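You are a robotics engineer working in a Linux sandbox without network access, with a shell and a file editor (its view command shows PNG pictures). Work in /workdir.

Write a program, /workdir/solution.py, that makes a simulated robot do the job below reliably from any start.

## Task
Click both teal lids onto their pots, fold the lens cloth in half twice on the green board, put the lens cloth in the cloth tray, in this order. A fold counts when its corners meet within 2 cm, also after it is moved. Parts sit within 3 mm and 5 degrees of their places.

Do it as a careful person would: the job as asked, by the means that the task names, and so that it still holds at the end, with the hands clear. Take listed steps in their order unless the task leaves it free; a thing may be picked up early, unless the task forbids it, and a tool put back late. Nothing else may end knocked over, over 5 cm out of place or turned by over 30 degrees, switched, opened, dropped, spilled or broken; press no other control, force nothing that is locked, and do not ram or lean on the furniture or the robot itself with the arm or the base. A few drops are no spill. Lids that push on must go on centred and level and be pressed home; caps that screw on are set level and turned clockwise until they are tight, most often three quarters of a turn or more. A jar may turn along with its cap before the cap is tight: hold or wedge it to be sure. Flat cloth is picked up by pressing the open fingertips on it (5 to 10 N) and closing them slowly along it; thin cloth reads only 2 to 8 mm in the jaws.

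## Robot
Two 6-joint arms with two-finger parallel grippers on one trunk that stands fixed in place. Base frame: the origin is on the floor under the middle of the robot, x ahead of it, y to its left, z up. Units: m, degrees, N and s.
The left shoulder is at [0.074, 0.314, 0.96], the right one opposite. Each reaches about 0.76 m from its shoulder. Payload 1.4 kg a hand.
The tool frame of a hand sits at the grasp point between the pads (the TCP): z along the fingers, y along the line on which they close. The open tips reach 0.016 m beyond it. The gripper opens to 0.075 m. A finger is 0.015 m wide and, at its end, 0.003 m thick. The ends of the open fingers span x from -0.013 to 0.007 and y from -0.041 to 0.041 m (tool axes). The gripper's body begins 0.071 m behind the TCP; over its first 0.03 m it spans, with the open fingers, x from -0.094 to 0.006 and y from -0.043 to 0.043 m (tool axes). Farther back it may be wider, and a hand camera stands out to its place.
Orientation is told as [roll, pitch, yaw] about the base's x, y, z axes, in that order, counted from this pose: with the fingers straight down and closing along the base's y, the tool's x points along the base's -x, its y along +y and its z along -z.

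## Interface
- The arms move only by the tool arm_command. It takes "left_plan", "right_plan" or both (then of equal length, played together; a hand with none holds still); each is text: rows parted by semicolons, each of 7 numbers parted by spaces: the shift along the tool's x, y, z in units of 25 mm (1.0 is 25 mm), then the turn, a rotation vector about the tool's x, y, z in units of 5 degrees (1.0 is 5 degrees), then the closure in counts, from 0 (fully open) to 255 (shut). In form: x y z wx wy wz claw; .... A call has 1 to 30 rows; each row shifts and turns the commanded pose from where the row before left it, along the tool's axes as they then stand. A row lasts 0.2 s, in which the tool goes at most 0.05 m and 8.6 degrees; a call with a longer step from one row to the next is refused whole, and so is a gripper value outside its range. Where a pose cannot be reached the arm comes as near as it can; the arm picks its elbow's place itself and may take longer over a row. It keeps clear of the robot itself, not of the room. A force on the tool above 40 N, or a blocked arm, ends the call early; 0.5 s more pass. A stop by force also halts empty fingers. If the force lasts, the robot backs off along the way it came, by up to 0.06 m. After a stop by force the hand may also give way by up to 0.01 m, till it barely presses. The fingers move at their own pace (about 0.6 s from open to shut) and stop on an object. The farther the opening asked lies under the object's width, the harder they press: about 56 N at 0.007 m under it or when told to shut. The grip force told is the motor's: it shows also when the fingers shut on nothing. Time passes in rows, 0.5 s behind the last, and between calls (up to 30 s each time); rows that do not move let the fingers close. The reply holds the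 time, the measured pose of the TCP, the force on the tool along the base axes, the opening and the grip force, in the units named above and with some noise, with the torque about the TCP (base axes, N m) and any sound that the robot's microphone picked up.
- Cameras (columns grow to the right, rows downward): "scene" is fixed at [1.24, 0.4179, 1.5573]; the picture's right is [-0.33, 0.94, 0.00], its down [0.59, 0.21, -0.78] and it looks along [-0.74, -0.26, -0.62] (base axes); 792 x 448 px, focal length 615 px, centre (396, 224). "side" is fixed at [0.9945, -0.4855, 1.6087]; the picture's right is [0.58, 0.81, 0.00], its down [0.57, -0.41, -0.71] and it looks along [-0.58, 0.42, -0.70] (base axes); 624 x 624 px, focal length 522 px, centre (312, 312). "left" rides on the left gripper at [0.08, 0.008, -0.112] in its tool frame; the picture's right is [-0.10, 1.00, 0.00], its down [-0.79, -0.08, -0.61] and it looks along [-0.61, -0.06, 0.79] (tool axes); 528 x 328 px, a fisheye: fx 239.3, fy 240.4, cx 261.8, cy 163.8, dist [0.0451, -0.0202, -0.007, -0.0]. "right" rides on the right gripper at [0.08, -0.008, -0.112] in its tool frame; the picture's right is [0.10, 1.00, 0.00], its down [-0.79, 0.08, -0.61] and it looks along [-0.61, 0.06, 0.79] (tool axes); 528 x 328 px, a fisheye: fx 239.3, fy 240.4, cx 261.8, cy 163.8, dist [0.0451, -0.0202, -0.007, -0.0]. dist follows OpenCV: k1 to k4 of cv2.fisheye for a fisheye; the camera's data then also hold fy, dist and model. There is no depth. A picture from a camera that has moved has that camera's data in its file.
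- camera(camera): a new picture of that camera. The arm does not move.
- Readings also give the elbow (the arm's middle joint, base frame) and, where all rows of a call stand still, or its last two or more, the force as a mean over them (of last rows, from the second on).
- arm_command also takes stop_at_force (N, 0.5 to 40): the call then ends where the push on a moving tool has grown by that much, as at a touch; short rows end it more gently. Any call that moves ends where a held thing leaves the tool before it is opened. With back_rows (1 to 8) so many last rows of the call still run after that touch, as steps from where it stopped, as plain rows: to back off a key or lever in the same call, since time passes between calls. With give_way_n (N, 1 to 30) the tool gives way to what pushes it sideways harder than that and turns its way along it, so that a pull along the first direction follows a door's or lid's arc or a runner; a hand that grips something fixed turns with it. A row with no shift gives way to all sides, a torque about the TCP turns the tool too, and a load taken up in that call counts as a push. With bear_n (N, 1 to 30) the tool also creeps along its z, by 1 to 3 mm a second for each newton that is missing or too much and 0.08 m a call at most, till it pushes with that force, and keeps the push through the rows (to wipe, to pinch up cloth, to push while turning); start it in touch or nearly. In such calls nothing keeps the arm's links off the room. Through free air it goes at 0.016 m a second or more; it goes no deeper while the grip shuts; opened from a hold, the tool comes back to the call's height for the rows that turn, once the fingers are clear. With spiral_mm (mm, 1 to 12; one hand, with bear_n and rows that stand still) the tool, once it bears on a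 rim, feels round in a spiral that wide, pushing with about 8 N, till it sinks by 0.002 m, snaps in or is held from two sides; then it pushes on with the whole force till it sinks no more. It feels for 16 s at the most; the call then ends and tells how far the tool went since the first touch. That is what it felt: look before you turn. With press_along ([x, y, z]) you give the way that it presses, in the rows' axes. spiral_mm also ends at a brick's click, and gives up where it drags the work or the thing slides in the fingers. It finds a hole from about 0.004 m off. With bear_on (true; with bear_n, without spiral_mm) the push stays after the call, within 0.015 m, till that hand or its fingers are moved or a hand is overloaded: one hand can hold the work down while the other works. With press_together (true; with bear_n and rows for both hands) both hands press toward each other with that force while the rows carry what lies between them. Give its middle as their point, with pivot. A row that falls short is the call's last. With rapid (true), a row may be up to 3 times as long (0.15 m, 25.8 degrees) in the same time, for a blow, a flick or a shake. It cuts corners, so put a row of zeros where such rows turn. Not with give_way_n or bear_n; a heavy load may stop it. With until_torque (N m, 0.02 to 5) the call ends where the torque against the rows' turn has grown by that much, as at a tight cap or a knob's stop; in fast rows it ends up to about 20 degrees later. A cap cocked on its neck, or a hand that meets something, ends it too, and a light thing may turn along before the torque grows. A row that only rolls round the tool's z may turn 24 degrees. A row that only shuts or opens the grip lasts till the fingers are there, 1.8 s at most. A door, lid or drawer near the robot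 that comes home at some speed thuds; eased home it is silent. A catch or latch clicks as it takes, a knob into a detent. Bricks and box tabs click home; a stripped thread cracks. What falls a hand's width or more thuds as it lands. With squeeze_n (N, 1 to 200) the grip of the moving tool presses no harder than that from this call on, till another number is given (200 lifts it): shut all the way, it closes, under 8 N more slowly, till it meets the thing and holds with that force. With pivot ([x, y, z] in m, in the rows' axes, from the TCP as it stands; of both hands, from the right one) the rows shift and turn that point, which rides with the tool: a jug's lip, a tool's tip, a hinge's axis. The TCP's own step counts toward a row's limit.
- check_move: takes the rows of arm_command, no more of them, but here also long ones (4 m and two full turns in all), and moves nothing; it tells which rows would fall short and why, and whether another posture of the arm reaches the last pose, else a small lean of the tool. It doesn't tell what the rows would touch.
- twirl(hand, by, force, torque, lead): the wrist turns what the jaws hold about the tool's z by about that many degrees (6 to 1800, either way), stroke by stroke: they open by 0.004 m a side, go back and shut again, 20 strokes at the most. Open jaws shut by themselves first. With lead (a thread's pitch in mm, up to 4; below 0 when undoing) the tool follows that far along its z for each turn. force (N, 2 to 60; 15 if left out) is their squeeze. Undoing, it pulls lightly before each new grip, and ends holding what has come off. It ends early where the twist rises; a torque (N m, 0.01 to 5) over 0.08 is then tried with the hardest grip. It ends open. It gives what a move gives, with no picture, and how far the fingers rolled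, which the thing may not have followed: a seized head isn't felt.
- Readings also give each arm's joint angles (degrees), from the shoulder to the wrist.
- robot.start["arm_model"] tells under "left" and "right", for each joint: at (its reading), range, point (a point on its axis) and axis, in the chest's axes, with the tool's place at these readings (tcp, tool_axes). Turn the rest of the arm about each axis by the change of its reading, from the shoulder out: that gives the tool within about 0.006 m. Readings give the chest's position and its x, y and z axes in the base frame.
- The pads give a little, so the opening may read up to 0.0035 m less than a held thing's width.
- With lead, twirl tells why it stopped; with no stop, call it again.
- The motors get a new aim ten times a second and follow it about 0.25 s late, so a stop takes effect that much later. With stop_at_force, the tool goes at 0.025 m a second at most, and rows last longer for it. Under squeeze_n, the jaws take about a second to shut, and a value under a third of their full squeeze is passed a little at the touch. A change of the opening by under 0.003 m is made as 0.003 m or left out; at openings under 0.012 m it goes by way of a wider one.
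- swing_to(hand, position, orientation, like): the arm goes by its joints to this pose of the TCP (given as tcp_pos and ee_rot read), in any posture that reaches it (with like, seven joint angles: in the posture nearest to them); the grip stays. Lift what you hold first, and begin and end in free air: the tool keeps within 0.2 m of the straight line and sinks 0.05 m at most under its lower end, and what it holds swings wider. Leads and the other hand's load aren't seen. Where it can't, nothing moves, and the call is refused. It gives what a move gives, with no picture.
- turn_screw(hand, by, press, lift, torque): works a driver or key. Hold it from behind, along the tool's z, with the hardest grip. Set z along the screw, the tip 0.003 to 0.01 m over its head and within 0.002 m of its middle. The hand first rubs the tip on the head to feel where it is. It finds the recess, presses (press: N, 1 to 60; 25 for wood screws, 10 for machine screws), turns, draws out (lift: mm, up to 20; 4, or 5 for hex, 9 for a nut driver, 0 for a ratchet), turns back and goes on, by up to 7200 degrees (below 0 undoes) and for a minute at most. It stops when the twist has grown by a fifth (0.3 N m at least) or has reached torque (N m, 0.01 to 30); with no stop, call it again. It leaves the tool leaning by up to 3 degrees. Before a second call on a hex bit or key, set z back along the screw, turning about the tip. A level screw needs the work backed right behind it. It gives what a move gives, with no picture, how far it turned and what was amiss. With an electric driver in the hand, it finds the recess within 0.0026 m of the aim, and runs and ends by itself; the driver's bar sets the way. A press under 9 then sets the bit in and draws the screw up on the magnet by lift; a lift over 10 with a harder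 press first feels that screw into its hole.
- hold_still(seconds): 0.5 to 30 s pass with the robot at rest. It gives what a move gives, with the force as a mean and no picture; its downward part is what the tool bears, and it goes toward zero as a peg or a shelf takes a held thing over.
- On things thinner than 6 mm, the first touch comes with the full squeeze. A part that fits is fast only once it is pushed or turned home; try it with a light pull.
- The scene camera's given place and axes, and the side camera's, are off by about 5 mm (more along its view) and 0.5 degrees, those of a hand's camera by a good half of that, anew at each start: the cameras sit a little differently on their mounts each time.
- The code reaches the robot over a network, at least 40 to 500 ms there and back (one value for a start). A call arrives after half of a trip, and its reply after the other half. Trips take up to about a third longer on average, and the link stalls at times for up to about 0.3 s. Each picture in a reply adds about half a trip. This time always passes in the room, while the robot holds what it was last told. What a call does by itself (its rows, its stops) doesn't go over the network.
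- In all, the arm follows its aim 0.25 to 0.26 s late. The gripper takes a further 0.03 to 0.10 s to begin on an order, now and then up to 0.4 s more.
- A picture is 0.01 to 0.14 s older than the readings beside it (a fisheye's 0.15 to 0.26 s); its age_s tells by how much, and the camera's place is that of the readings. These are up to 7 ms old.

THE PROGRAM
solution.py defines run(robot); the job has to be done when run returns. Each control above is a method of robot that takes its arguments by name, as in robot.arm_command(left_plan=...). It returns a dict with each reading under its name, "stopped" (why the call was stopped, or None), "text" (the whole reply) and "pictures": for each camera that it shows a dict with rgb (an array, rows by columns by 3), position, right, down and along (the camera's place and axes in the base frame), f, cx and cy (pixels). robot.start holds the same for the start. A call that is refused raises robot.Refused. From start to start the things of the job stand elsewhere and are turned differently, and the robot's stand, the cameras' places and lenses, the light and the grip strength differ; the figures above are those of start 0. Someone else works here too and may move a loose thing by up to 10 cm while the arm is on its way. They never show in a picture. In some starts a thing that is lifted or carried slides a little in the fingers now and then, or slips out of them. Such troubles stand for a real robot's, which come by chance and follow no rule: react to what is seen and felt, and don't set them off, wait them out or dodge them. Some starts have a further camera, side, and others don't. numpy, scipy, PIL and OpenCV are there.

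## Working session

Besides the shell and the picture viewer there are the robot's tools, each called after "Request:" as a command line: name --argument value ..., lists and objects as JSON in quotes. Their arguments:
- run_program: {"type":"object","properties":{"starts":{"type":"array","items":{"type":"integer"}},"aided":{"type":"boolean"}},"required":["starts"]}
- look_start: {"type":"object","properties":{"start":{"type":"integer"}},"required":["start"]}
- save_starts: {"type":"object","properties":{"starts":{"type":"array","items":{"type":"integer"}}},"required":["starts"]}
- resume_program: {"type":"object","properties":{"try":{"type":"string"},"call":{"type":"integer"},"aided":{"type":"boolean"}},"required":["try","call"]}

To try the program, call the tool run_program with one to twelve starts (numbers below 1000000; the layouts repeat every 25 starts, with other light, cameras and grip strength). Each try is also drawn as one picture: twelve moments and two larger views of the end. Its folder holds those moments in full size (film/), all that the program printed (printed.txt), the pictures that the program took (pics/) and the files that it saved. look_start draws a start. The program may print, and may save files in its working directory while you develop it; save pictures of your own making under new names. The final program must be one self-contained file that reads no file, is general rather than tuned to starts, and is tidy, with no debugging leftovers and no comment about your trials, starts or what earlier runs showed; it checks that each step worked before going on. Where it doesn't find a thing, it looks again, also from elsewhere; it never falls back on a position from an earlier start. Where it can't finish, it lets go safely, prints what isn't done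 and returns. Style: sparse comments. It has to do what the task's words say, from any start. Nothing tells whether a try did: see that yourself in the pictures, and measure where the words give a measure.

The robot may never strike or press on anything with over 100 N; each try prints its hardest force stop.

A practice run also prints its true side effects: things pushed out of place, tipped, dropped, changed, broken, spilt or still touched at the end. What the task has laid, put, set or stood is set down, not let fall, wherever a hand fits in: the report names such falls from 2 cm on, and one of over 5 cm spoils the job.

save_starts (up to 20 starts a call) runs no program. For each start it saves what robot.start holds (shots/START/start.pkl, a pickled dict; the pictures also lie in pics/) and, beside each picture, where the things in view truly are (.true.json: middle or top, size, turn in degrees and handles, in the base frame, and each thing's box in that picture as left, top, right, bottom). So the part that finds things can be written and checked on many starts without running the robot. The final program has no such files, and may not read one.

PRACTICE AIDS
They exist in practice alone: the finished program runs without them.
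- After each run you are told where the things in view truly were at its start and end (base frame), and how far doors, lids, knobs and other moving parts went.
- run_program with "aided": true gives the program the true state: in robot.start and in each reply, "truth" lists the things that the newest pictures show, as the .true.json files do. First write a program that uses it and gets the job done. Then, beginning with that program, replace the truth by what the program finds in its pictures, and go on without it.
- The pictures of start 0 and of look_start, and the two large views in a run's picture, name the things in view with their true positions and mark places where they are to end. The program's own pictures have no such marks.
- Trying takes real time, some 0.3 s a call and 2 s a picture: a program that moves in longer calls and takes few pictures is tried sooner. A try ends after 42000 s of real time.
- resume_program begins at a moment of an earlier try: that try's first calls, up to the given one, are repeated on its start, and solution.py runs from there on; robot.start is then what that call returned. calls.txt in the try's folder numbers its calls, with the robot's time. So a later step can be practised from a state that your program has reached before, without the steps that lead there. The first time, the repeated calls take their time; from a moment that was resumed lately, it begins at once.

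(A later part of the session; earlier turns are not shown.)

```bash
cd /workdir/dev; cat src/b_robot.py src/dbg.py src/d_see.py
```

```text
# ---------------------------------------------------------------- the robot

class Arms:
    """Moves the hands through true poses and takes pictures with corrected cameras."""

    def __init__(self, robot):
        self.robot = robot
        self.reply = robot.start
        self.models = {hand: ArmModel(hand, robot.start) for hand in HANDS}
        self.fixed = [name for name in robot.start["pictures"] if name not in HANDS]
        self.fixed_poses = {}
        self.asked = {hand: self.reading(hand) for hand in HANDS}
        self.opening = {hand: FULL_WIDTH if self.width(hand) > 0.07 else 0.0 for hand in HANDS}
        self.push = {hand: np.zeros(3) for hand in HANDS}
        self.heard = ""

    def reading(self, hand):
        turn = Rotation.from_euler("xyz", self.reply[hand + "_ee_rot"], degrees=True).as_matrix()
        return np.array(self.reply[hand + "_tcp_pos"], float), turn @ DOWN

    def pose(self, hand):
        return self.models[hand].true(*self.reading(hand))

    def aimed(self, hand):
        return self.models[hand].true(*self.asked[hand])

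    def tip(self, hand):
        p, R = self.pose(hand)
        return p + R @ TIP

    def width(self, hand):
        return self.reply[hand + "_width"]

    def force(self, hand):
        return np.array(self.reply.get(hand + "_mean force", self.reply[hand + "_force"]), float)

    def correct(self, name, view):
        if name in HANDS:
            view.tool = self.models[name].true_tool(*view.told)
            view.p, view.R = self.models[name].true_camera(*view.told)
        elif name in self.fixed_poses:
            view.p, view.R = self.fixed_poses[name]
        return view

    def look(self, name):
        if name in HANDS:
            # A picture is older than the readings beside it, so the soft arm has to come to rest first.
            self.reply = self.robot.hold_still(seconds=0.7)
        return self.correct(name, View(self.robot.camera(camera=name)["pictures"][name]))

    def send(self, rows, **options):
        plans = {hand + "_plan": ";".join(
            " ".join(f"{v:.4f}" for v in np.r_[shift / 0.025, np.degrees(turn) / 5])
            + f" {round(255 * (1 - opening / FULL_WIDTH))}" for shift, turn, opening in steps)
            for hand, steps in rows.items()}
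        self.reply = self.robot.arm_command(**plans, **options)
        self.heard += str(self.reply.get("heard", ""))
        short = [f"out of reach in {why}" for key, why in self.reply.items() if "out of reach" in key]
        stopped = self.reply["stopped"] or (short[0] if short else None)
        for hand, steps in rows.items():
            self.opening[hand] = steps[-1][2]
            if stopped:
                self.asked[hand], self.push[hand] = self.reading(hand), np.zeros(3)
        return stopped

    def follow(self, paths, skips=4, **options):
        """Play lists of (position, axes, opening), one row each; returns why it stopped, if it did."""
        now, steps = {hand: self.asked[hand] for hand in paths}, []
        for row in zip(*paths.values()):
            ends = {hand: self.models[hand].read(*goal[:2]) for hand, goal in zip(paths, row)}
            count = max(rows_needed(now[hand], ends[hand], 0.049, 8.4) for hand in paths)
            steps += [{hand: (*between(now[hand], ends[hand], i / count), goal[2]) for hand, goal in zip(paths, row)}
                      for i in range(1, count + 1)]
            now = ends
        now = dict(self.asked)
        for first in range(0, len(steps), 30):
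            rows = {hand: [] for hand in paths}
            for step in steps[first:first + 30]:
                for hand, (P, Q, opening) in step.items():
                    p, R = now[hand]
                    rows[hand].append((R.T @ (P - p), rot_log(R.T @ Q), opening))
                    now[hand] = P, Q
            stopped = self.send(rows, **options)
            if stopped: self.robot.say('STOP', stopped[:90], [self.width(h) for h in paths])  # DEBUG
            if not stopped:
                continue
            # The way goes on past a pose out of reach, and after a loose fold has dropped out of the jaws.
            short = stopped.startswith("out of reach")
            if short or "left the tool" in stopped and all(self.width(hand) > 0.0005 for hand in paths):
                row = int(re.search(r"\d+", stopped)[0])
                rest = steps[first + (row + 2 if short else max(row - 1, 1)):] or steps[-1:] * (row + first < len(steps))
                if rest and skips:
                    return self.follow({hand: [(*self.models[hand].true(*step[hand][:2]), step[hand][2]) for step in rest]
                                        for hand in paths}, skips - 1, **options)
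                if all(norm(steps[-1][hand][0] - self.reading(hand)[0]) < 0.015 for hand in paths):
                    return None
            return stopped
        for hand in paths:
            # The commanded pose is not told, so its estimate is drawn toward the readings.
            off = norm(now[hand][0] - self.reading(hand)[0]) + 1e-6
            self.asked[hand] = between(now[hand], self.reading(hand), max(0.25, 1 - 0.003 / off))
        return None

    def move(self, goals, step=0.04, turn=7.5, rest=0, **options):
        """Straight legs through goals, which hold for each hand a list of (position, axes[, opening])."""
        paths = {hand: [] for hand in goals}
        now = {hand: (*self.aimed(hand), self.opening[hand]) for hand in goals}
        for leg in zip(*goals.values()):
            count = max(rows_needed(now[hand], goal, step, turn) for hand, goal in zip(goals, leg))
            for hand, goal in zip(goals, leg):
                opening = goal[2] if len(goal) > 2 else now[hand][2]
                paths[hand] += [(*between(now[hand], goal, i / count), opening) for i in range(1, count + 1)]
                now[hand] = (goal[0], goal[1], opening)
        return self.follow({hand: path + path[-1:] * rest for hand, path in paths.items()}, **options)

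    def go(self, hand, *goals, **options):
        return self.move({hand: goals}, **options)

    def settle(self, goals, within=0.001, tries=3):
        """Make up for what the soft joints leave the hands short of their poses."""
        for _ in range(tries):
            rows = {}
            for hand, goal in goals.items():
                (p, R), (P, Q) = self.reading(hand), self.models[hand].read(*goal[:2])
                shift, turn = R.T @ (P - p), rot_log(R.T @ Q)
                if within < norm(shift) < 0.03:
                    rows[hand] = [(0.85 * shift, 0.6 * turn.clip(-0.05, 0.05), self.opening[hand])]
            if not rows or self.send(rows):
                break
        for hand in goals:
            self.asked[hand] = self.reading(hand)

    def grip(self, openings, rows=1, **options):
        """Change the openings evenly over so many rows, with the arms still."""
        still = np.zeros(3)
        return self.send({hand: [(still, still, w) for w in np.linspace(self.opening[hand], width, rows + 1)[1:]]
                          for hand, width in openings.items()}, **options)

    def press(self, forces, pace=1.5, rest=1):
        """Change the force with which fingertips push on what they touch, by pace newtons a row."""
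        forces = {hand: np.zeros(3) + force for hand, force in forces.items()}
        count = min(28, 1 + int(max(norm(force - self.push[hand]) for hand, force in forces.items()) / pace))
        rows = {}
        for hand, force in forces.items():
            ramp = list(np.linspace(self.push[hand], force, count + 1)) + [force] * rest
            poses = [pushing(hand, *self.asked[hand], f) for f in ramp]
            rows[hand] = [(R.T @ (P - p), rot_log(R.T @ Q), self.opening[hand])
                          for (p, R), (P, Q) in zip(poses, poses[1:])]
            self.push[hand] = force
        return self.send(rows)

    def relax(self, *hands):
        self.press({hand: 0 for hand in hands}, pace=4, rest=0)
        self.asked.update({hand: self.reading(hand) for hand in hands})

    def swing(self, goals, rest=0):
        """Go to poses along straight lines in the joints, which keeps within their ranges."""
        joints = {hand: (inverse(hand, *self.aimed(hand))[0], inverse(hand, *goal[:2])[0])
                  for hand, goal in goals.items()}

        def sweep(count):
            return {hand: [forward(hand, a + (b - a) * t)[:2] for t in np.linspace(0, 1, count + 1)]
                    for hand, (a, b) in joints.items()}

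        paths = sweep(max(rows_needed(a, b, 0.045 / 8, 7.8 / 8)
                          for path in sweep(8).values() for a, b in zip(path, path[1:])))
        openings = {hand: goal[2] if len(goal) > 2 else self.opening[hand] for hand, goal in goals.items()}
        return self.follow({hand: [(*pose, openings[hand]) for pose in path[1:] + path[-1:] * rest]
                            for hand, path in paths.items()})

    def park(self, *hands):
        """Draw hands back beside the trunk, out of the cameras' way."""
        self.swing({hand: forward(hand, vec(25 if hand == "left" else -25, -22, 118, 58, 0, 0))[:2] for hand in hands})


# ---------------------------------------------------------------- the board and calibration

BENCH = Plan((0.2, -0.8), (0.9, 0.85), 0.003)


class Board:
    half = BOARD_HALF

    def __init__(self, centre, yaw):
        self.centre, self.yaw = np.asarray(centre, float), yaw

    def local(self, xy):
        return (np.asarray(xy)[..., :2] - self.centre) @ rot_z(self.yaw)[:2, :2]

    def place(self, local):
        return self.centre + np.asarray(local) @ rot_z(self.yaw)[:2, :2].T

    def beyond(self, xy):
        return (np.abs(self.local(xy)) - self.half).max(-1)

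    def height(self, xy):
        return np.where(self.beyond(xy) < 0, BOARD_Z, TABLE_Z)

    def misfit(self, p, rays):
        """Angles by which rays from p miss the board's edge."""
        steep = np.maximum(-rays[:, 2], 0.05)
        reach = (p[2] - BOARD_Z) / steep
        return self.beyond(p + rays * reach[:, None]) / reach * np.sqrt(steep)


def rough_board(view):
    image, seen = BENCH.draw(view, view.smooth(), BOARD_Z)
    for part in blobs(opened((hues(image)[0] > 0.09) & seen, 4), 0.06 / BENCH.cell ** 2):
        centre, size, angle = cv2.minAreaRect(outline(part))
        if np.all(np.abs(np.array(size) * BENCH.cell - 0.35) < 0.06):
            return Board(BENCH.place(centre), wrap(angle, 90))
    return None


def board_edge(view, board):
    """Rays, in the camera's axes, to where the board's green top meets the wood."""
    image = view.smooth()
    grid = np.indices(image.shape[:2])[::-1].transpose(1, 2, 0)
    near = board.beyond(view.on_level(grid, BOARD_Z)) < 0.08
    parts = blobs(opened((hues(image)[0] > 0.08) & near, 1), 500)
    if not parts:
        return np.zeros((0, 3))
    points, inner, outer = edge_points(view, parts[0], image[..., 1] - image[..., 0])
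    return view.own_rays(points[(hues(inner)[0] > 0.1) & (hues(outer)[0] < -0.09)][::3])


def calibrate(arms, board):
    """Fit the arms' and cameras' errors, and the board's place, to pictures of the board's edge."""
    postures = ((8, 25, 80, 62, -16, -55), (4, 12, 105, 35, -12, -65), (0, 40, 62, 62, 0, 0),
                (-4, 22, 96, 35, 5, 68), (-12, 8, 95, 54, 21, 50), (0, 16, 88, 62, -4, 0))
    shots = []
    for hand in ("right", "left"):
        mirror = vec(1, 1, 1, 1, 1, 1) if hand == "right" else vec(-1, 1, 1, 1, -1, -1)
        for posture in postures:
            q = mirror * posture + vec(heading(hand, board.centre), 0, 0, 0, 0, 0)
            arms.swing({hand: forward(hand, q)[:2]}, rest=2)
            shots.append((hand, arms.look(hand)))
        arms.park(hand)
    fixed = [(name, arms.look(name)) for name in arms.fixed]
    edges = [board_edge(view, board) for _, view in shots + fixed]

    def unpack(x):
        for k, hand in enumerate(HANDS):
            arms.models[hand].errors = ArmModel.USUAL + ArmModel.SPREAD * x[3 + 15 * k:18 + 15 * k]
        for k, (name, view) in enumerate(fixed):
            shift, turn = x[33 + 6 * k:39 + 6 * k].reshape(2, 3)
            arms.fixed_poses[name] = (view.told[0] + view.told[1] @ (shift * vec(0.005, 0.005, 0.01)),
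                                      rot_exp(np.radians(0.5 * turn)) @ view.told[1])
        return Board(board.centre + 0.02 * x[:2], board.yaw + 3 * x[2])

    def misfits(x):
        fitted = unpack(x)
        views = [arms.correct(name, view) for name, view in shots + fixed]
        return [fitted.misfit(view.p, rays @ view.R.T) * view.focal[0] for view, rays in zip(views, edges)]

    def cost(x, scale):
        pixels = np.concatenate(misfits(x))
        return np.r_[0.35 * np.sign(pixels) * scale * np.sqrt(np.log1p((pixels / scale) ** 2)), x]

    x = np.zeros(33 + 6 * len(fixed))
    for scale in (12, 3, 1.2):
        x = least_squares(cost, x, args=(scale,), max_nfev=12, ftol=1e-3).x
    good = [len(m) > 30 and np.mean(np.abs(m) < 3) > 0.6 for m in misfits(x)]
    return unpack(x), all(sum(g for g, (name, _) in zip(good, shots) if name == hand) >= 5 for hand in HANDS)

import json as _json, pickle as _pickle, os as _os
LIMIT=520
class Spy:
    """Development only: logs calls, keeps the truth and the pictures."""
    def __init__(s,robot):
        s.r=robot; s.start=robot.start; s.Refused=robot.Refused; s.n=0; s.f=open('log.jsonl','w'); s.g=open('notes.txt','w'); s.truth={}; s.keep(robot.start); s.t=robot.start.get('time',0); s.p=open('pics.pkl','wb')
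    def keep(s,r):
        new={}
        for t in r.get('truth') or []:
            if 'centre' in t: new.setdefault(t['name'],[]).append(t)
        s.truth.update(new)
    def say(s,*a): print(f'[{s.n}] t{round(s.t)}',*a,file=s.g,flush=True)
    def __getattr__(s,name):
        def f(**k):
            r=getattr(s.r,name)(**k); s.n+=1; s.keep(r); s.t=r.get('time',s.t)
            d={a:b for a,b in r.items() if a not in('pictures','text','truth')}; d['n']=s.n; d['call']=name
            d['args']={a:(b if not a.endswith('_plan') else b.count(';')+1) for a,b in k.items()}
            d['truth']=[t for n in('lens cloth','teal lid','lens pad holder','green board','cloth tray') for t in s.truth.get(n,[])]
            s.f.write(_json.dumps(d,default=lambda o:np.asarray(o).tolist())+'\n'); s.f.flush()
            return r
        return f
    def lids(s): return [(mm(l['centre']),l['tilt']) for l in s.truth.get('teal lid',[])]
_look=Arms.look
def _keeping(arms,name):
    v=_look(arms,name); spy=arms.robot; d=dict(v.__dict__); d['rgb']=cv2.imencode('.jpg',v.rgb[...,::-1],[cv2.IMWRITE_JPEG_QUALITY,97,cv2.IMWRITE_JPEG_SAMPLING_FACTOR,cv2.IMWRITE_JPEG_SAMPLING_FACTOR_444])[1]
    _pickle.dump((spy.n,name,d),spy.p); spy.p.flush(); return v
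Arms.look=_keeping
def mm(v): return np.round(np.asarray(v)*1000).astype(int).tolist()
def cloth_truth(spy): return (spy.truth.get('lens cloth') or [None])[0]
def say_hand(arms,h,t=''):
    r=arms.reply; arms.robot.say(t,h,'tip',mm(arms.tip(h)),'F',r.get(h+'_mean force',r[h+'_force']),'w',r[h+'_width'],r['stopped'] or '')
def log(cl,*a): cl.arms.robot.say('  ',*a)
def tipinfo(cl,tip,hand=None):
    c=cloth_truth(cl.arms.robot); s=f'tip{mm(cl.board.local(tip.place))} a{round(tip.angle)} runs{mm(tip.runs)}'
    if c: d=norm(true_corners(cl)[:,:2]-cl.board.local(tip.place)); s+=f' c{d.argmin()}:{mm(d.min())}'
    return s+(f' dist{mm(norm(tip.place-cl.arms.tip(hand)[:2]))}' if hand else '')
def boxinfo(cl,b): return f'box{mm(2*b.half)} at{mm(cl.board.local(b.centre))} yaw{b.yaw-cl.board.yaw:.0f} rag{mm(b.ragged)} wx{mm([b.span(0,k) for k in(.6,-.6)])} wy{mm([b.span(1,k) for k in(.6,-.6)])}'
def true_corners(cl):
    spy=cl.arms.robot; P=np.array(cloth_truth(spy)['own_corners']); t=(spy.truth.get('green board') or [None])[0]; B=Board(t['centre'][:2],cl.board.yaw) if t else cl.board
    return np.c_[B.local(P),P[:,2]-BOARD_Z]
def note(cl,t,*more,cams=('scene',)):
    a=cl.arms; spy=a.robot
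    if t in('hung','hang','laid','primed','SLIP','straddle','scoop'):
        for c in cams: a.look(c)
    c=cloth_truth(spy); x=''
    if c:
        P=true_corners(cl); k=np.argsort(P[:,1]); x=f"{mm(P[:,:2])}"
        if t in('half','primed','straddle'): x=f'pairs {mm(P[k[2]]-P[k[3]])} {mm(P[k[0]]-P[k[1]])} span {mm(P[k[2:],1].mean()-P[k[:2],1].mean())}'
        if t in('quarter','tray','hang','laid','scoop'): Q=P[getattr(cl,'order',[0,1,2,3])]; x=f'GAP {mm(norm(P[:,None]-P[None]).max())} rel {mm((Q-Q.mean(0))[:,:3 if t=="hang" else 2])}'.replace(' ','').replace('GAP','GAP ').replace('rel',' rel')
        x+=f" open {c['lies_open']} top {mm(c['top_z']-BOARD_Z)}"
    spy.say(t,*more,x,*[f'{h[0]}:w{a.width(h)}' for h in cl.held])
def closeups(cl,b):
    a=cl.arms; K=at(b.place(b.half*(1,-1)),BOARD_Z)
    try: a.swing({'left':(*overhead(a,'left',K,.18),.075)}); a.look('left'); log(cl,'closeup')
    except Trouble: pass
def save_cal(arms,board,key):
    _os.makedirs('/workdir/dev/cal',exist_ok=True)
    _pickle.dump(({h:(m.errors,m.mount) for h,m in arms.models.items()},arms.fixed_poses,board.centre,board.yaw),open(f'/workdir/dev/cal/{key}.pkl','wb'))
def run_key(): return _os.path.basename(_os.getcwd()).split('start')[1].split('_')[0]
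def load_cal(robot):
    sh=_pickle.load(open(f'/workdir/shots/{run_key()}/start.pkl','rb'))
    keep=robot.start; robot.start=sh; arms=Arms(robot); robot.start=keep
    if 'left_tcp_pos' not in keep: keep=robot.hold_still(seconds=0.5)
    arms.reply=keep; arms.asked={h:arms.reading(h) for h in HANDS}; arms.opening={h:(0.0 if keep[h+'_finger_force']>3 else min(FULL_WIDTH,arms.width(h))) for h in HANDS}
    m,arms.fixed_poses,c,y=_pickle.load(open(f'/workdir/dev/cal/{run_key()}.pkl','rb'))
    for h in HANDS: arms.models[h].errors,arms.models[h].mount=m[h]
    return arms,Board(c,y)
def begin(robot):
    spy=Spy(robot)
    if _os.path.exists(f'/workdir/dev/cal/{run_key()}.pkl'):
        arms,board=load_cal(spy)
        if spy.start.get('time',1)==0: arms.park(*HANDS)
    else:
        arms=Arms(spy); board=rough_board(arms.look('scene')); arms.park(*HANDS); board,ok=calibrate(arms,board); spy.say('calibrated',ok); save_cal(arms,board,run_key())
    _pickle.dump((board.centre,board.yaw),open('board.pkl','wb'))
    return arms,board


# ---------------------------------------------------------------- seeing the cloth

SIDE = 0.32
TOP = Plan((0.2, -0.76), (0.86, 0.76), 0.002)


def cloth_map(view, board):
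    """Cells of TOP that a picture shows as cloth, and those that it shows as bare board or wood."""
    beyond = board.beyond(TOP.xy)
    image, seen = TOP.draw(view, view.smooth(0.6), board.height(TOP.xy) + 0.002)
    r, g, b = image.transpose(2, 0, 1)
    tint = np.dstack([r - (g + b) / 2, 0.866 * (g - b)]) / (image.max(-1) + 8)[..., None]
    hue, strength = np.degrees(np.arctan2(tint[..., 1], tint[..., 0])), norm(tint)
    glare = r > 244
    warm = seen & (hue > 20) & (hue < 66) & (strength > 0.2)

    def usual(cells, otherwise):
        return np.median(tint[cells], 0) if cells.sum() > 200 else otherwise

    def off(colour, palest, deepest):
        share = np.clip(tint @ colour / (colour @ colour), palest, deepest)
        return norm(tint - share[..., None] * colour)

    def blueness(t):
        return (1 - t[..., 0] - t[..., 1] / 1.732) / (1.01 - t[..., 0] + t[..., 1] / 1.732)

    wood = usual(warm & (beyond > 0.01) & (strength < np.quantile(strength[warm], 0.97)) & (
        np.abs(board.local(TOP.xy)[..., 0]) < 0.3), 0.38 * toward(36))
    yellow = usual(opened(warm & (hue > bearing(wood) + 4) & (strength > norm(wood) + 0.1), 2),
                   0.58 * toward(bearing(wood) + 11))
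    from_cloth, from_wood = off(yellow, 0.55, 1.4), off(wood, 0.1, 1.7)
    on_board = (hue > 20) & (hue < 72) & (strength > 0.17)
    on_wood = (from_cloth < 0.09) & np.where(glare, blueness(tint) < blueness(0.6 * yellow + 0.4 * wood), from_cloth < from_wood)
    cloth = seen & np.where(beyond < -0.005, on_board, on_wood)
    cloth &= r > 0.4 * np.quantile(r[warm], 0.8)
    green = (hue > 80) & (strength > 0.1) & (beyond < 0.005) & (g > 40)
    return cloth, seen & ~cloth & (green | (from_wood < 0.06) & (r > 60) & (strength > 0.12) & (beyond > -0.005))


class Shape:
    """The cloth's outline from above; what any picture shows as bare is left out, and what none shows is as before."""

    def __init__(self, maps, before=None):
        cloth, bare = (np.any(parts, 0) for parts in zip(*maps))
        if before is not None:
            cloth |= before.mask
        parts = blobs(opened(ndimage.binary_fill_holes(closed(opened(cloth & ~bare, 2), 2)), 2), 0.004 / TOP.cell ** 2)
        if not parts:
            raise Trouble("the cloth could not be found")
        self.mask = parts[0]
        self.area = self.mask.sum() * TOP.cell ** 2
        self.middle = TOP.xy[self.mask].mean(0)
        points = ndimage.gaussian_filter1d(TOP.place(outline(self.mask)), 1.2, axis=0, mode="wrap")[::-1]
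        run = np.r_[0, np.cumsum(norm(np.diff(points, axis=0)))]
        self.rim = np.c_[tuple(np.interp(np.arange(0, run[-1], TOP.cell), run, points[:, k]) for k in (0, 1))]

    def depth(self, xy):
        """How far within the outline these places lie."""
        contour = self.rim.astype(np.float32)
        return np.array([cv2.pointPolygonTest(contour, tuple(map(float, p)), True) for p in np.reshape(xy, (-1, 2))])

    def along(self, index, length):
        return self.rim[int(round(index + length / TOP.cell)) % len(self.rim)]

    def tips(self):
        ahead, behind = (unit(np.roll(self.rim, k, 0) - self.rim) for k in (-12, 12))
        convex = ahead[:, 0] * behind[:, 1] > ahead[:, 1] * behind[:, 0]
        sharp = np.where(convex, (ahead * behind).sum(1), -1)
        peaks = (sharp == ndimage.maximum_filter1d(sharp, 21, mode="wrap")) & (sharp > -0.7)
        return [Tip(self.rim, i) for i in np.flatnonzero(peaks)]

    def farthest(self, way):
        """The tip that lies farthest along that bearing, or the outline's end where it is blunt."""
        end = Tip(self.rim, np.argmax(self.rim @ toward(way)))
        return max(self.tips() + [end], key=lambda tip: tip.place @ toward(way) - 0.02 * (tip is end))


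def fit_line(points):
    """A point of the line through these points, and its direction from the first to the last."""
    middle = points.mean(0)
    way = np.linalg.svd(points - middle, full_matrices=False)[2][0]
    return middle, way * np.sign(way @ (points[-1] - points[0]))


def meeting(a, b):
    return a[0] + a[1] * ((b[0] - a[0]) @ across(b[1])) / (a[1] @ across(b[1]) + 1e-9)


class Tip:
    """A point of the outline, with the ways its two edges leave it and how far they run straight."""

    def __init__(self, rim, index):
        self.index = index
        sides = [rim[(index + sense * np.arange(len(rim) // 2)) % len(rim)] for sense in (1, -1)]
        lines = [fit_line(side[4:20]) for side in sides]
        self.ways = [line[1] for line in lines]
        self.angle = np.degrees(np.arccos(np.clip(self.ways[0] @ self.ways[1], -1, 1)))
        self.inward = unit(self.ways[0] + self.ways[1])
        self.place = meeting(*lines) if norm(meeting(*lines) - rim[index]) < 0.01 else rim[index]
        self.runs = [TOP.cell * next((k for k in range(8, len(side)) if np.abs(
            (side[3:k] - side[3]) @ across(unit(side[k] - side[3]))).max() > 0.003 + k * TOP.cell / 40), len(side))
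            for side in sides]


class Box(Board):
    """The rectangle that fits most of an outline, with its yaw near the given one."""

    def __init__(self, rim, yaw):
        angle = cv2.minAreaRect((rim * 1000).astype(np.float32))[2]
        super().__init__((0, 0), yaw + wrap(angle - yaw, 90))
        low, high = self.local(rim).min(0), self.local(rim).max(0)

        def misses(x):
            self.centre, self.half, self.yaw = x[:2], x[2:4], 300 * x[4]
            return self.beyond(rim)

        guess = np.r_[self.place((low + high) / 2), (high - low) / 2 - 0.003, self.yaw / 300]
        self.ragged = np.quantile(np.abs(misses(least_squares(misses, guess, loss="soft_l1", f_scale=0.001).x)), 0.9)
        self.rim = self.local(rim)

    def span(self, axis, part):
        """Size along an axis, measured that part of the way out along the other."""
        near = self.rim[np.abs(self.rim[:, 1 - axis] - part * self.half[1 - axis]) < 0.02, axis]
        return np.median(near[near > 0]) - np.median(near[near < 0]) if (near > 0).any() and (near < 0).any() else 0.0
```

```bash
cd /workdir/dev; cat src/g_s.py; cat b; cat src/e_p.py
```

```text
def corners(cl,t,cams=('scene',)):
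    for c in cams: cl.arms.look(c)
    P=true_corners(cl); cl.arms.robot.say(t,'GAP',mm(norm(P[:,None]-P[None]).max()),str(mm(P)).replace(' ',''),*[f'{h[0]}:w{cl.arms.width(h)} tip{mm(np.r_[cl.board.local(cl.toe(h)),cl.toe(h)[2]-BOARD_Z])}' for h in cl.held])
def scoop3(cl,h,edge,out,yaw,inner=.05,gap=.008,force=5,stack=.006,n=5,pics=True):
    a=cl.arms; O=at(toward(out),0); w=min(inner+gap,.075); z=np.zeros(3); I=at(edge,BOARD_Z)-inner*O; mid=I+O*w/2
    R=rot_exp(np.cross(UP,O)*stack/w)@aim(yaw,least_tilt(h,mid,yaw,5))
    a.swing({h:(*touching(mid+.08*UP,R),w)}); a.go(h,touching(mid+.025*UP,R),rest=1); a.settle({h:touching(mid+.02*UP,R)},.001,2); a.go(h,touching(mid+.004*UP,R),step=.006); a.press({h:-force*UP},pace=2)
    inn=lambda:a.tip(h)@O-a.width(h)/2; i0=inn(); pics and a.look(h); lag=.003; tr=[mm(a.tip(h)-mid)]
    for o in list(np.linspace(w,.013,n+1)[1:])+[0]:
        sh=a.asked[h][1].T@O*(-(a.opening[h]-o)/2-lag)
        st=a.send({h:[(sh,z,a.opening[h]),(z,z,o)]},squeeze_n=200); lag=.8*np.clip(inn()-i0,-.005,.005); tr.append((mm(inn()-i0),mm(a.tip(h)[2]-BOARD_Z),a.width(h))); pics and a.look(h)
    a.grip({h:0}); a.relax(h); tr.append((a.width(h),a.reply[h+'_finger_force'])); cl.held[h]=0.; log(cl,'scoop',str(tr).replace(' ',''))
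def slay(cl,h='right',inner=.05,dx=0,y0=-.12,over=.015,**k):
    a=cl.arms; s=1 if h=='left' else -1; B=cl.board
    b=Box(cl.see(h).rim,B.yaw); note(cl,'half',boxinfo(cl,b))
    scoop3(cl,h,b.place((dx,s*b.half[1])),b.yaw+90*s,b.yaw,inner,**k)
    L=SIDE-inner; x=max(-.04,.42-B.centre[0]); P=lambda p,yaw=B.yaw:leaning(h,p,yaw,10)
    here=cl.toe(h); inw=at(toward(b.yaw-90*s),0)
    a.go(h,P(here+.04*UP,b.yaw),step=.012,rest=1); corners(cl,'lift',('scene',h))
    a.go(h,P(here+.1*UP+.03*inw,b.yaw),P(here+.2*UP+.12*inw,b.yaw),P(here+(L+.02)*UP+.2*inw,b.yaw),P(cl.spot(x,y0,L+.02)),step=.03,rest=4); corners(cl,'hang')
    top=L-SIDE/2
    a.go(h,P(cl.spot(x,y0,L)),P(cl.spot(x,y0-s*(SIDE/2+over),top-over)),step=.02,rest=2); corners(cl,'half down')
    a.go(h,*[P(cl.spot(x,y0-s*SIDE/2+s*top*np.sin(t),.015+(top-.015)*np.cos(t))) for t in np.radians([15,40,65,90])],step=.02,rest=2); corners(cl,'laid')
    a.grip({h:.012},3); corners(cl,'open'); del cl.held[h]; here=cl.toe(h)
    a.go(h,P(here+.03*UP-.01*inw),(*P(here+.08*UP-.02*inw),.04),step=.015); a.park(h); corners(cl,'done'); b=Box(cl.see(h).rim,B.yaw); note(cl,'quarter',boxinfo(cl,b))
def rolled(h,p,yaw,roll,tilt=None):
    """fingers lean toward the left of yaw by roll"""
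    Q=lambda t:with_tip_at(p,rot_exp(np.radians(roll)*at(toward(yaw),0))@aim(yaw,t))
    return max((Q(t) for t in np.arange(5,60,2.5)),key=lambda q:min(leeway(h,*q),4))
def flip(cl,h='right',s=-1,inner=.05,dx=0,roll=50,**k):
    a=cl.arms; B=cl.board
    b=Box(cl.see(h).rim,B.yaw); note(cl,'half',boxinfo(cl,b))
    scoop3(cl,h,b.place((dx,s*b.half[1])),b.yaw+90*s,b.yaw,inner,pics=False,**k)
    r=b.half[1]-inner; pt=lambda t,r=r,z=0:at(b.place((dx,s*r*np.cos(np.radians(t)))),BOARD_Z+z+r*np.sin(np.radians(t)))
    a.go(h,*[rolled(h,pt(t),b.yaw,0) for t in(15,35)],step=.015,rest=1); corners(cl,'lift',('scene',h))
    a.go(h,*[rolled(h,pt(t),b.yaw,s*roll*(t-35)/135) for t in(60,90)],step=.02,rest=1); corners(cl,'top')
    a.go(h,*[rolled(h,pt(t),b.yaw,s*roll*(t-35)/135) for t in(115,140)],step=.02,rest=1); corners(cl,'over')
    a.go(h,rolled(h,pt(170,r+.004),b.yaw,s*roll),step=.02,rest=1); corners(cl,'laid')
    a.grip({h:.012},3); corners(cl,'open'); del cl.held[h]
    a.go(h,rolled(h,pt(180,r+.06,.012),b.yaw,s*roll),step=.01); corners(cl,'comb')
    a.go(h,(*rolled(h,pt(180,r+.08,.08),b.yaw,s*roll/2),.04),step=.02); a.park(h); corners(cl,'done'); b=Box(cl.see(h).rim,B.yaw); note(cl,'quarter',boxinfo(cl,b))
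def near_test(cl):
    a=cl.arms
    for roll,tilt in((0,10),(30,10),(50,10)):
        for d in(.14,.11,.08,.05,.03):
            g={h:rolled(h,vec(.45,s*d/2,.9),0,-s*roll) for h,s in(('left',1),('right',-1))}; pl={}
            for h in HANDS:
                p,R=a.asked[h]; P,Q=a.models[h].read(*g[h]); pl[h+'_plan']=' '.join(f'{v:.3f}' for v in np.r_[R.T@(P-p)/.025,np.degrees(rot_log(R.T@Q))/5])+' 255'
            log(cl,roll,d,a.robot.check_move(**pl)['text'][:200])
def drape2(cl,h,s,yaw,end,length=.15,run=.22,roll=30):
    """s=+1 trails to the left"""
    a=cl.arms; here=cl.toe(h); way=s*at(toward(cl.board.yaw+90),0); Y=cl.board.yaw
    start=end-run*way+length*UP
    a.go(h,*(rolled(h,at(here,BOARD_Z+z)-way*k,yaw,0) for z,k in((.04,.01),(.11,.03),(.19,.05))),rolled(h,at(start,BOARD_Z+.19),Y,0),step=.03,rest=3); corners(cl,'hang')
    a.go(h,rolled(h,start,Y,0),*[rolled(h,start+(end-start)*t,Y,-s*roll*t) for t in(.25,.5,.75,1)],step=.03,rest=1); corners(cl,'laid')
    a.grip({h:.012},3); corners(cl,'open',()); del cl.held[h]; back=-a.aimed(h)[1][:,2]
    a.go(h,rolled(h,end+.02*back,Y,-s*roll),(*rolled(h,end+.04*back,Y,-s*roll),.03),step=.01); a.go(h,(*rolled(h,end+.04*back+.06*UP,Y,-s*roll/2),.045),step=.02); a.park(h); corners(cl,'done')
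def redo(cl,h,s,inner=.05,dx=0,**k):
    b=Box(cl.see(h).rim,cl.board.yaw); note(cl,'quarter',boxinfo(cl,b))
    scoop3(cl,h,b.place((dx,s*b.half[1])),b.yaw+90*s,b.yaw,inner,pics=False,stack=.009,**k); cl.arms.look(h)
    drape2(cl,h,s,b.yaw,cl.spot(max(-.04,.42-cl.board.centre[0]),s*.04,.012))
def up(cl,h):
    a=cl.arms; p,R=a.aimed(h); a.go(h,(p-.03*R[:,2],R,.014),(p-.05*R[:,2]+.05*UP,R,.04),step=.015); a.park(h)
def halve2(cl,aside,crease=.41):
    shape, corners, middles = cl.see(), cl.far_corners(0.72), {}
    if not corners: raise Slip("the cloth did not spread flat")
    corners = dict(zip(HANDS, corners))
    for (hand, tip), sense in zip(corners.items(), (1, -1)):
        rim = [shape.along(tip.index, sense * length) for length in np.arange(0.1, 0.3, TOP.cell)]
        middles[hand] = min(rim, key=lambda p: abs(norm(p - tip.place) - SIDE / 2))
    line = middles["left"] - middles["right"]; way = bearing(line)
    cl.pinch({hand: level_grip(hand, middles[hand] - sense * 0.023 * unit(line), [way], cl.board.yaw + 90 - way) for hand, sense in zip(HANDS, (1, -1))}, {hand: tip.place for hand, tip in corners.items()},{"left": way + 180, "right": way}, 0.045)
    cl.lay(0.14, np.clip(crease - cl.board.centre[0], -0.135, -0.02), cl.span() + 0.008,aside)
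    cl.let_go(*HANDS, back=-0.04 * toward(cl.board.yaw), width=0.018)
def faces(cl,h,s,x,roll=45,w=.03,pics=True):
    a=cl.arms; B=cl.board
    def low(out,z,o):
        p=at(B.place((x,s*(B.half[1]+out))),TABLE_Z+z); P,R=rolled(h,p,B.yaw,-s*roll); c=R[:,1]*np.sign(R[2,1]); return P+c*o/2,R,o
    a.swing({h:low(.04,.09,w)}); a.go(h,low(.04,.02,w),rest=1); a.settle({h:low(.04,.015,w)},.001,2); a.go(h,low(.04,.003,w),step=.006); a.press({h:-2*UP}); z=(a.pose(h)[0]-low(.04,0,w)[0])[2]; pics and a.look(h); a.relax(h)
    a.go(h,low(.04,z+.001,w),low(.001,z+.001,w),step=.008,rest=1); a.settle({h:low(.001,z+.001,w)},.001,2); pics and a.look(h); e=mm(a.pose(h)[0]-low(.001,z+.001,w)[0])
    a.go(h,low(.001,z+.014,w),low(-.004,z+.017,.02),low(-.006,z+.018,.012),step=.005,rest=1); pics and a.look(h)
    a.go(h,low(-.006,z+.018,0),step=.005,rest=3); a.grip({h:0},squeeze_n=200); cl.held[h]=0.; pics and a.look(h); log(cl,'faces z',mm(z),e,a.width(h))
def flip2(cl,h='right',s=-1,dx=0,roll=45,back=45):
    a=cl.arms; B=cl.board
    b=Box(cl.see(h).rim,B.yaw); note(cl,'half',boxinfo(cl,b)); E=B.local(b.place((dx,s*b.half[1]))); log(cl,'overhang',mm(s*E[1]-B.half[1]))
    faces(cl,h,s,E[0],roll); dx,r=b.local(cl.toe(h)); r=abs(b.local(a.tip(h))[1]); dx=b.local(a.tip(h))[0]
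    pt=lambda t,r=r,z=0:at(b.place((dx,s*r*np.cos(np.radians(t)))),BOARD_Z+z+r*np.sin(np.radians(t)))
    P=lambda t,**k:rolled(h,pt(t,**k),b.yaw,-s*np.interp(t,[0,45,135,180],[roll,roll,-back,-back]))
    for name,ts in(('lift',(15,35)),('top',(60,90)),('over',(115,140)),('laid',(160,175))):
        a.go(h,*[P(t) for t in ts],step=.02,rest=1); corners(cl,name)
    a.grip({h:.012},3); corners(cl,'open'); del cl.held[h]
    a.go(h,P(180,r=r+.03,z=.02),step=.01); corners(cl,'out')
    a.go(h,(*P(180,r=r+.04,z=.08),.04),step=.02); a.park(h); corners(cl,'done'); b=Box(cl.see(h).rim,B.yaw); note(cl,'quarter',boxinfo(cl,b))
def reheld(cl):
    cl.held={h:bearing(cl.arms.aimed(h)[1][:,1])-90-(cl.board.yaw-s*90) for h,s in(('left',1),('right',-1))}; log(cl,'held',{h:round(wrap(v)) for h,v in cl.held.items()})
def fwd(cl,inset=.035,w=.04):
    a=cl.arms; sh=cl.see(); C=[sh.farthest(cl.board.yaw+s*45).place for s in(1,-1)]; mid=(C[0]+C[1])/2; line=bearing(C[0]-C[1]); out=at(toward(line-90),0); span=cl.span()
    F=at(mid,BOARD_Z)-out*SIDE/2; r=SIDE/2-inset
    def taut(pts): return {h:[(p+s*at(toward(line),0)*(span+.01)/2,line+90+90*s) for p in pts] for h,s in(('left',1),('right',-1))}
    here=(a.tip('left')+a.tip('right'))/2; t0=np.degrees(np.arccos(np.clip((here-F)@out/r,-1,1)))
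    arc=lambda t:F+r*np.cos(np.radians(t))*out+(r*np.sin(np.radians(t))*.9)*UP
    cl.carry(taut([arc(t) for t in(140,115,90)]),step=.025,rest=1); corners(cl,'top')
    cl.carry(taut([arc(t) for t in(65,40,20)]),step=.025,rest=1); corners(cl,'over')
    cl.carry(taut([F+r*out+.01*UP]),step=.02,rest=1); corners(cl,'laid',('scene','left','right'))
    a.grip({h:w for h in HANDS},6); corners(cl,'open',('scene','left','right'))
    cl.let_go(*HANDS,width=w); corners(cl,'done'); b=Box(cl.see('right').rim,cl.board.yaw); note(cl,'half',boxinfo(cl,b))
def pairs(cl):
    cl.arms.look('scene'); P=true_corners(cl); k=np.argsort(P[:,1]); return mm(norm(P[k[2]]-P[k[3]])),mm(norm(P[k[0]]-P[k[1]]))
def lays(cl,profiles,n=4,aside=-.038,stretch=.008):
    a=cl.arms; span=cl.span()+stretch; yaw=cl.board.yaw+90; end=np.clip(.385-cl.board.centre[0],-.135,-.02)
    def taut(path): return {h:[(cl.spot(end+x,aside,z)+s*at(toward(yaw),0)*span/2,yaw+90+90*s) for x,z in path] for h,s in(('left',1),('right',-1))}
    cl.carry(taut([(.12,.1),(.12,.18)]),rest=2); corners(cl,'hang')
    for name,(path,step) in profiles.items():
        out=[]
        for i in range(n):
            cl.carry(taut([(path[0][0],.18),path[0]]),rest=2); cl.carry(taut(path[1:]),step=step,rest=1); out.append(pairs(cl))
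            cl.carry(taut([(.05,.09),(.12,.18)]))
        log(cl,name,out)
PROF=dict(old=([(.22,.17),(0,.01)],.03),shallow=([(.26,.145),(.13,.105),(0,.01)],.03),fast=([(.26,.145),(.13,.105),(0,.01)],.048),vee=([(.26,.145),(.2,.12),(.1,.115),(0,.01)],.03),
  low=([(.26,.145),(.18,.115),(.06,.05),(0,.01)],.03))
def shake(cl,d,n=3,hold=1):
    a=cl.arms; z=np.zeros(3); rows={}
    for h in cl.held:
        v=a.asked[h][1].T@np.asarray(d,float); seq=[.5]+[-1,1]*n+[-.5]
        rows[h]=[(v*k/hold,z,0.) for k in seq for _ in range(hold)]+[(z,z,0.)]*3
    return a.send(rows,rapid=True)
def shakes(cl):
    a=cl.arms; span=cl.span()+.008; yaw=cl.board.yaw+90
    def taut(path): return {h:[(cl.spot(x,-.038,z)+s*at(toward(yaw),0)*span/2,yaw+90+90*s) for x,z in path] for h,s in(('left',1),('right',-1))}
    cl.carry(taut([(.04,.1),(.04,.24)]),rest=2); corners(cl,'hang')
    for d,hold in(((.05,0,0),1),((.1,0,0),2),((0,0,.08),1),((.1,0,0),1),((0,0,.14),1),((.14,0,0),1)):
        st=shake(cl,d,3,hold); corners(cl,f'{d} {hold} {st}')
def relay(cl,over=.016,crease=.40):
    span=cl.span()+.008; yaw=cl.board.yaw+90; end=np.clip(crease-cl.board.centre[0],-.135,-.02); aside=-(.18+over-.158)
    def taut(path): return {h:[(cl.spot(end+x,aside,z)+s*at(toward(yaw),0)*span/2,yaw+90+90*s) for x,z in path] for h,s in(('left',1),('right',-1))}
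    cl.carry(taut([(.12,.1),(.12,.18),(.24,.17),(.24,.145)]),rest=2); cl.carry(taut([(.12,.105),(0,.01)]),rest=1); log(cl,'pairs',pairs(cl))
    cl.let_go(*HANDS, back=-0.04 * toward(cl.board.yaw), width=0.018)
UPS=[(.85,.25,45),(.62,.52,35),(.35,.82,20),(0,.98,0)]
FL=dict(arc=[(-.42,.9,-25),(-.77,.64,-45),(-.94,.34,-45),(-1,.13,-45)],
 chord=[(-.35,.9,-8),(-.58,.55,-15),(-.84,.27,-30),(-1,.13,-45)],
 chord0=[(-.35,.9,0),(-.58,.55,0),(-.84,.27,-10),(-1,.13,-35)],
 deep=[(-.3,.88,-5),(-.45,.55,-10),(-.75,.25,-25),(-1,.13,-45)],
 roll=[(-.15,.7,-35),(-.4,.4,-50),(-.7,.22,-50),(-1,.13,-50)])
def flip3(cl,names,h='right',s=-1,dx=0,step=.02,release=True):
    a=cl.arms; B=cl.board
    b=Box(cl.see(h).rim,B.yaw); note(cl,'half',boxinfo(cl,b)); E=B.local(b.place((dx,s*b.half[1]))); log(cl,'overhang',mm(s*E[1]-B.half[1]))
    faces(cl,h,s,E[0],45,pics=False); dx,r=b.local(a.tip(h)); r=abs(r); log(cl,'r',mm(r))
    P=lambda u,z,roll:rolled(h,at(b.place((dx,s*r*u)),BOARD_Z+r*z),b.yaw,-s*roll)
    a.go(h,*[P(*q) for q in UPS],step=step,rest=1)
    for n in names:
        q=FL[n]; a.go(h,*[P(*k) for k in q[:2]],step=step,rest=1); corners(cl,n); a.go(h,*[P(*k) for k in q[2:]],step=step,rest=1); corners(cl,n)
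        if n!=names[-1]: a.go(h,*[P(*k) for k in FL['arc'][::-1]+UPS[:0:-1]+UPS[2:]],step=.03,rest=1)
    if release:
        a.grip({h:.012},3); corners(cl,'open'); del cl.held[h]; p,R=a.aimed(h)
        a.go(h,(p-.03*R[:,2],R),step=.01); a.go(h,(p-.04*R[:,2]+.06*UP,R,.04),step=.02); a.park(h); corners(cl,'done'); b=Box(cl.see(h).rim,B.yaw); note(cl,'quarter',boxinfo(cl,b))
def flip4(cl,variants,h='right',s=-1,dx=0,step=.02,release=True):
    a=cl.arms; B=cl.board
    b=Box(cl.see(h).rim,B.yaw); note(cl,'half',boxinfo(cl,b)); E=B.local(b.place((dx,s*b.half[1]))); log(cl,'overhang',mm(s*E[1]-B.half[1]))
    faces(cl,h,s,E[0],45,pics=False); dx,r=b.local(a.tip(h)); r=abs(r); log(cl,'r',mm(r),mm(dx))
    def P(u,z,roll,tw=0):
        p=at(b.place((dx,s*r*u)),BOARD_Z+r*z); Q=lambda t:with_tip_at(p,rot_exp(np.radians(-s*roll)*at(toward(b.yaw),0))@aim(b.yaw,t)@rot_z(tw))
        return max((Q(t) for t in np.arange(0,60,2.5)),key=lambda q:min(leeway(h,*q),4))
    for i,(n,tw) in enumerate(variants):
        q=FL[n]; a.go(h,*[P(*k) for k in UPS],*[P(*k,tw) for k in q[:2]],step=step,rest=1); corners(cl,f'{n}{tw}'); a.go(h,P(*q[2],tw),P(*q[3],tw/2),step=step,rest=1); corners(cl,n); log(cl,'tilt',round(np.degrees(np.arcsin(a.aimed(h)[1][0,2]))))
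        if i<len(variants)-1: a.go(h,*[P(*k) for k in FL['chord'][::-1]+UPS[::-1]+[(1,.12,45)]],step=.03,rest=1)
    if release:
        a.grip({h:.012},3); corners(cl,'open'); del cl.held[h]; p,R=a.aimed(h)
        a.go(h,(p-.03*R[:,2],R),step=.01); a.go(h,(p-.03*R[:,2]+.06*UP,R,.04),step=.02); a.park(h); corners(cl,'done'); b=Box(cl.see(h).rim,B.yaw); note(cl,'quarter',boxinfo(cl,b))
#!/bin/bash
cd /workdir/dev; ./build.sh a_geo.py b_robot.py c_lids.py d_see.py f_cloth.py dbg.py "$@"
def run(robot):
    global LIMIT
    arms,board=begin(robot); cl=Cloth(arms,board); redo(cl,"right",1,inner=.05,dx=.02); redo(cl,"right",1,inner=.05,dx=.02); cl.see("right")
```

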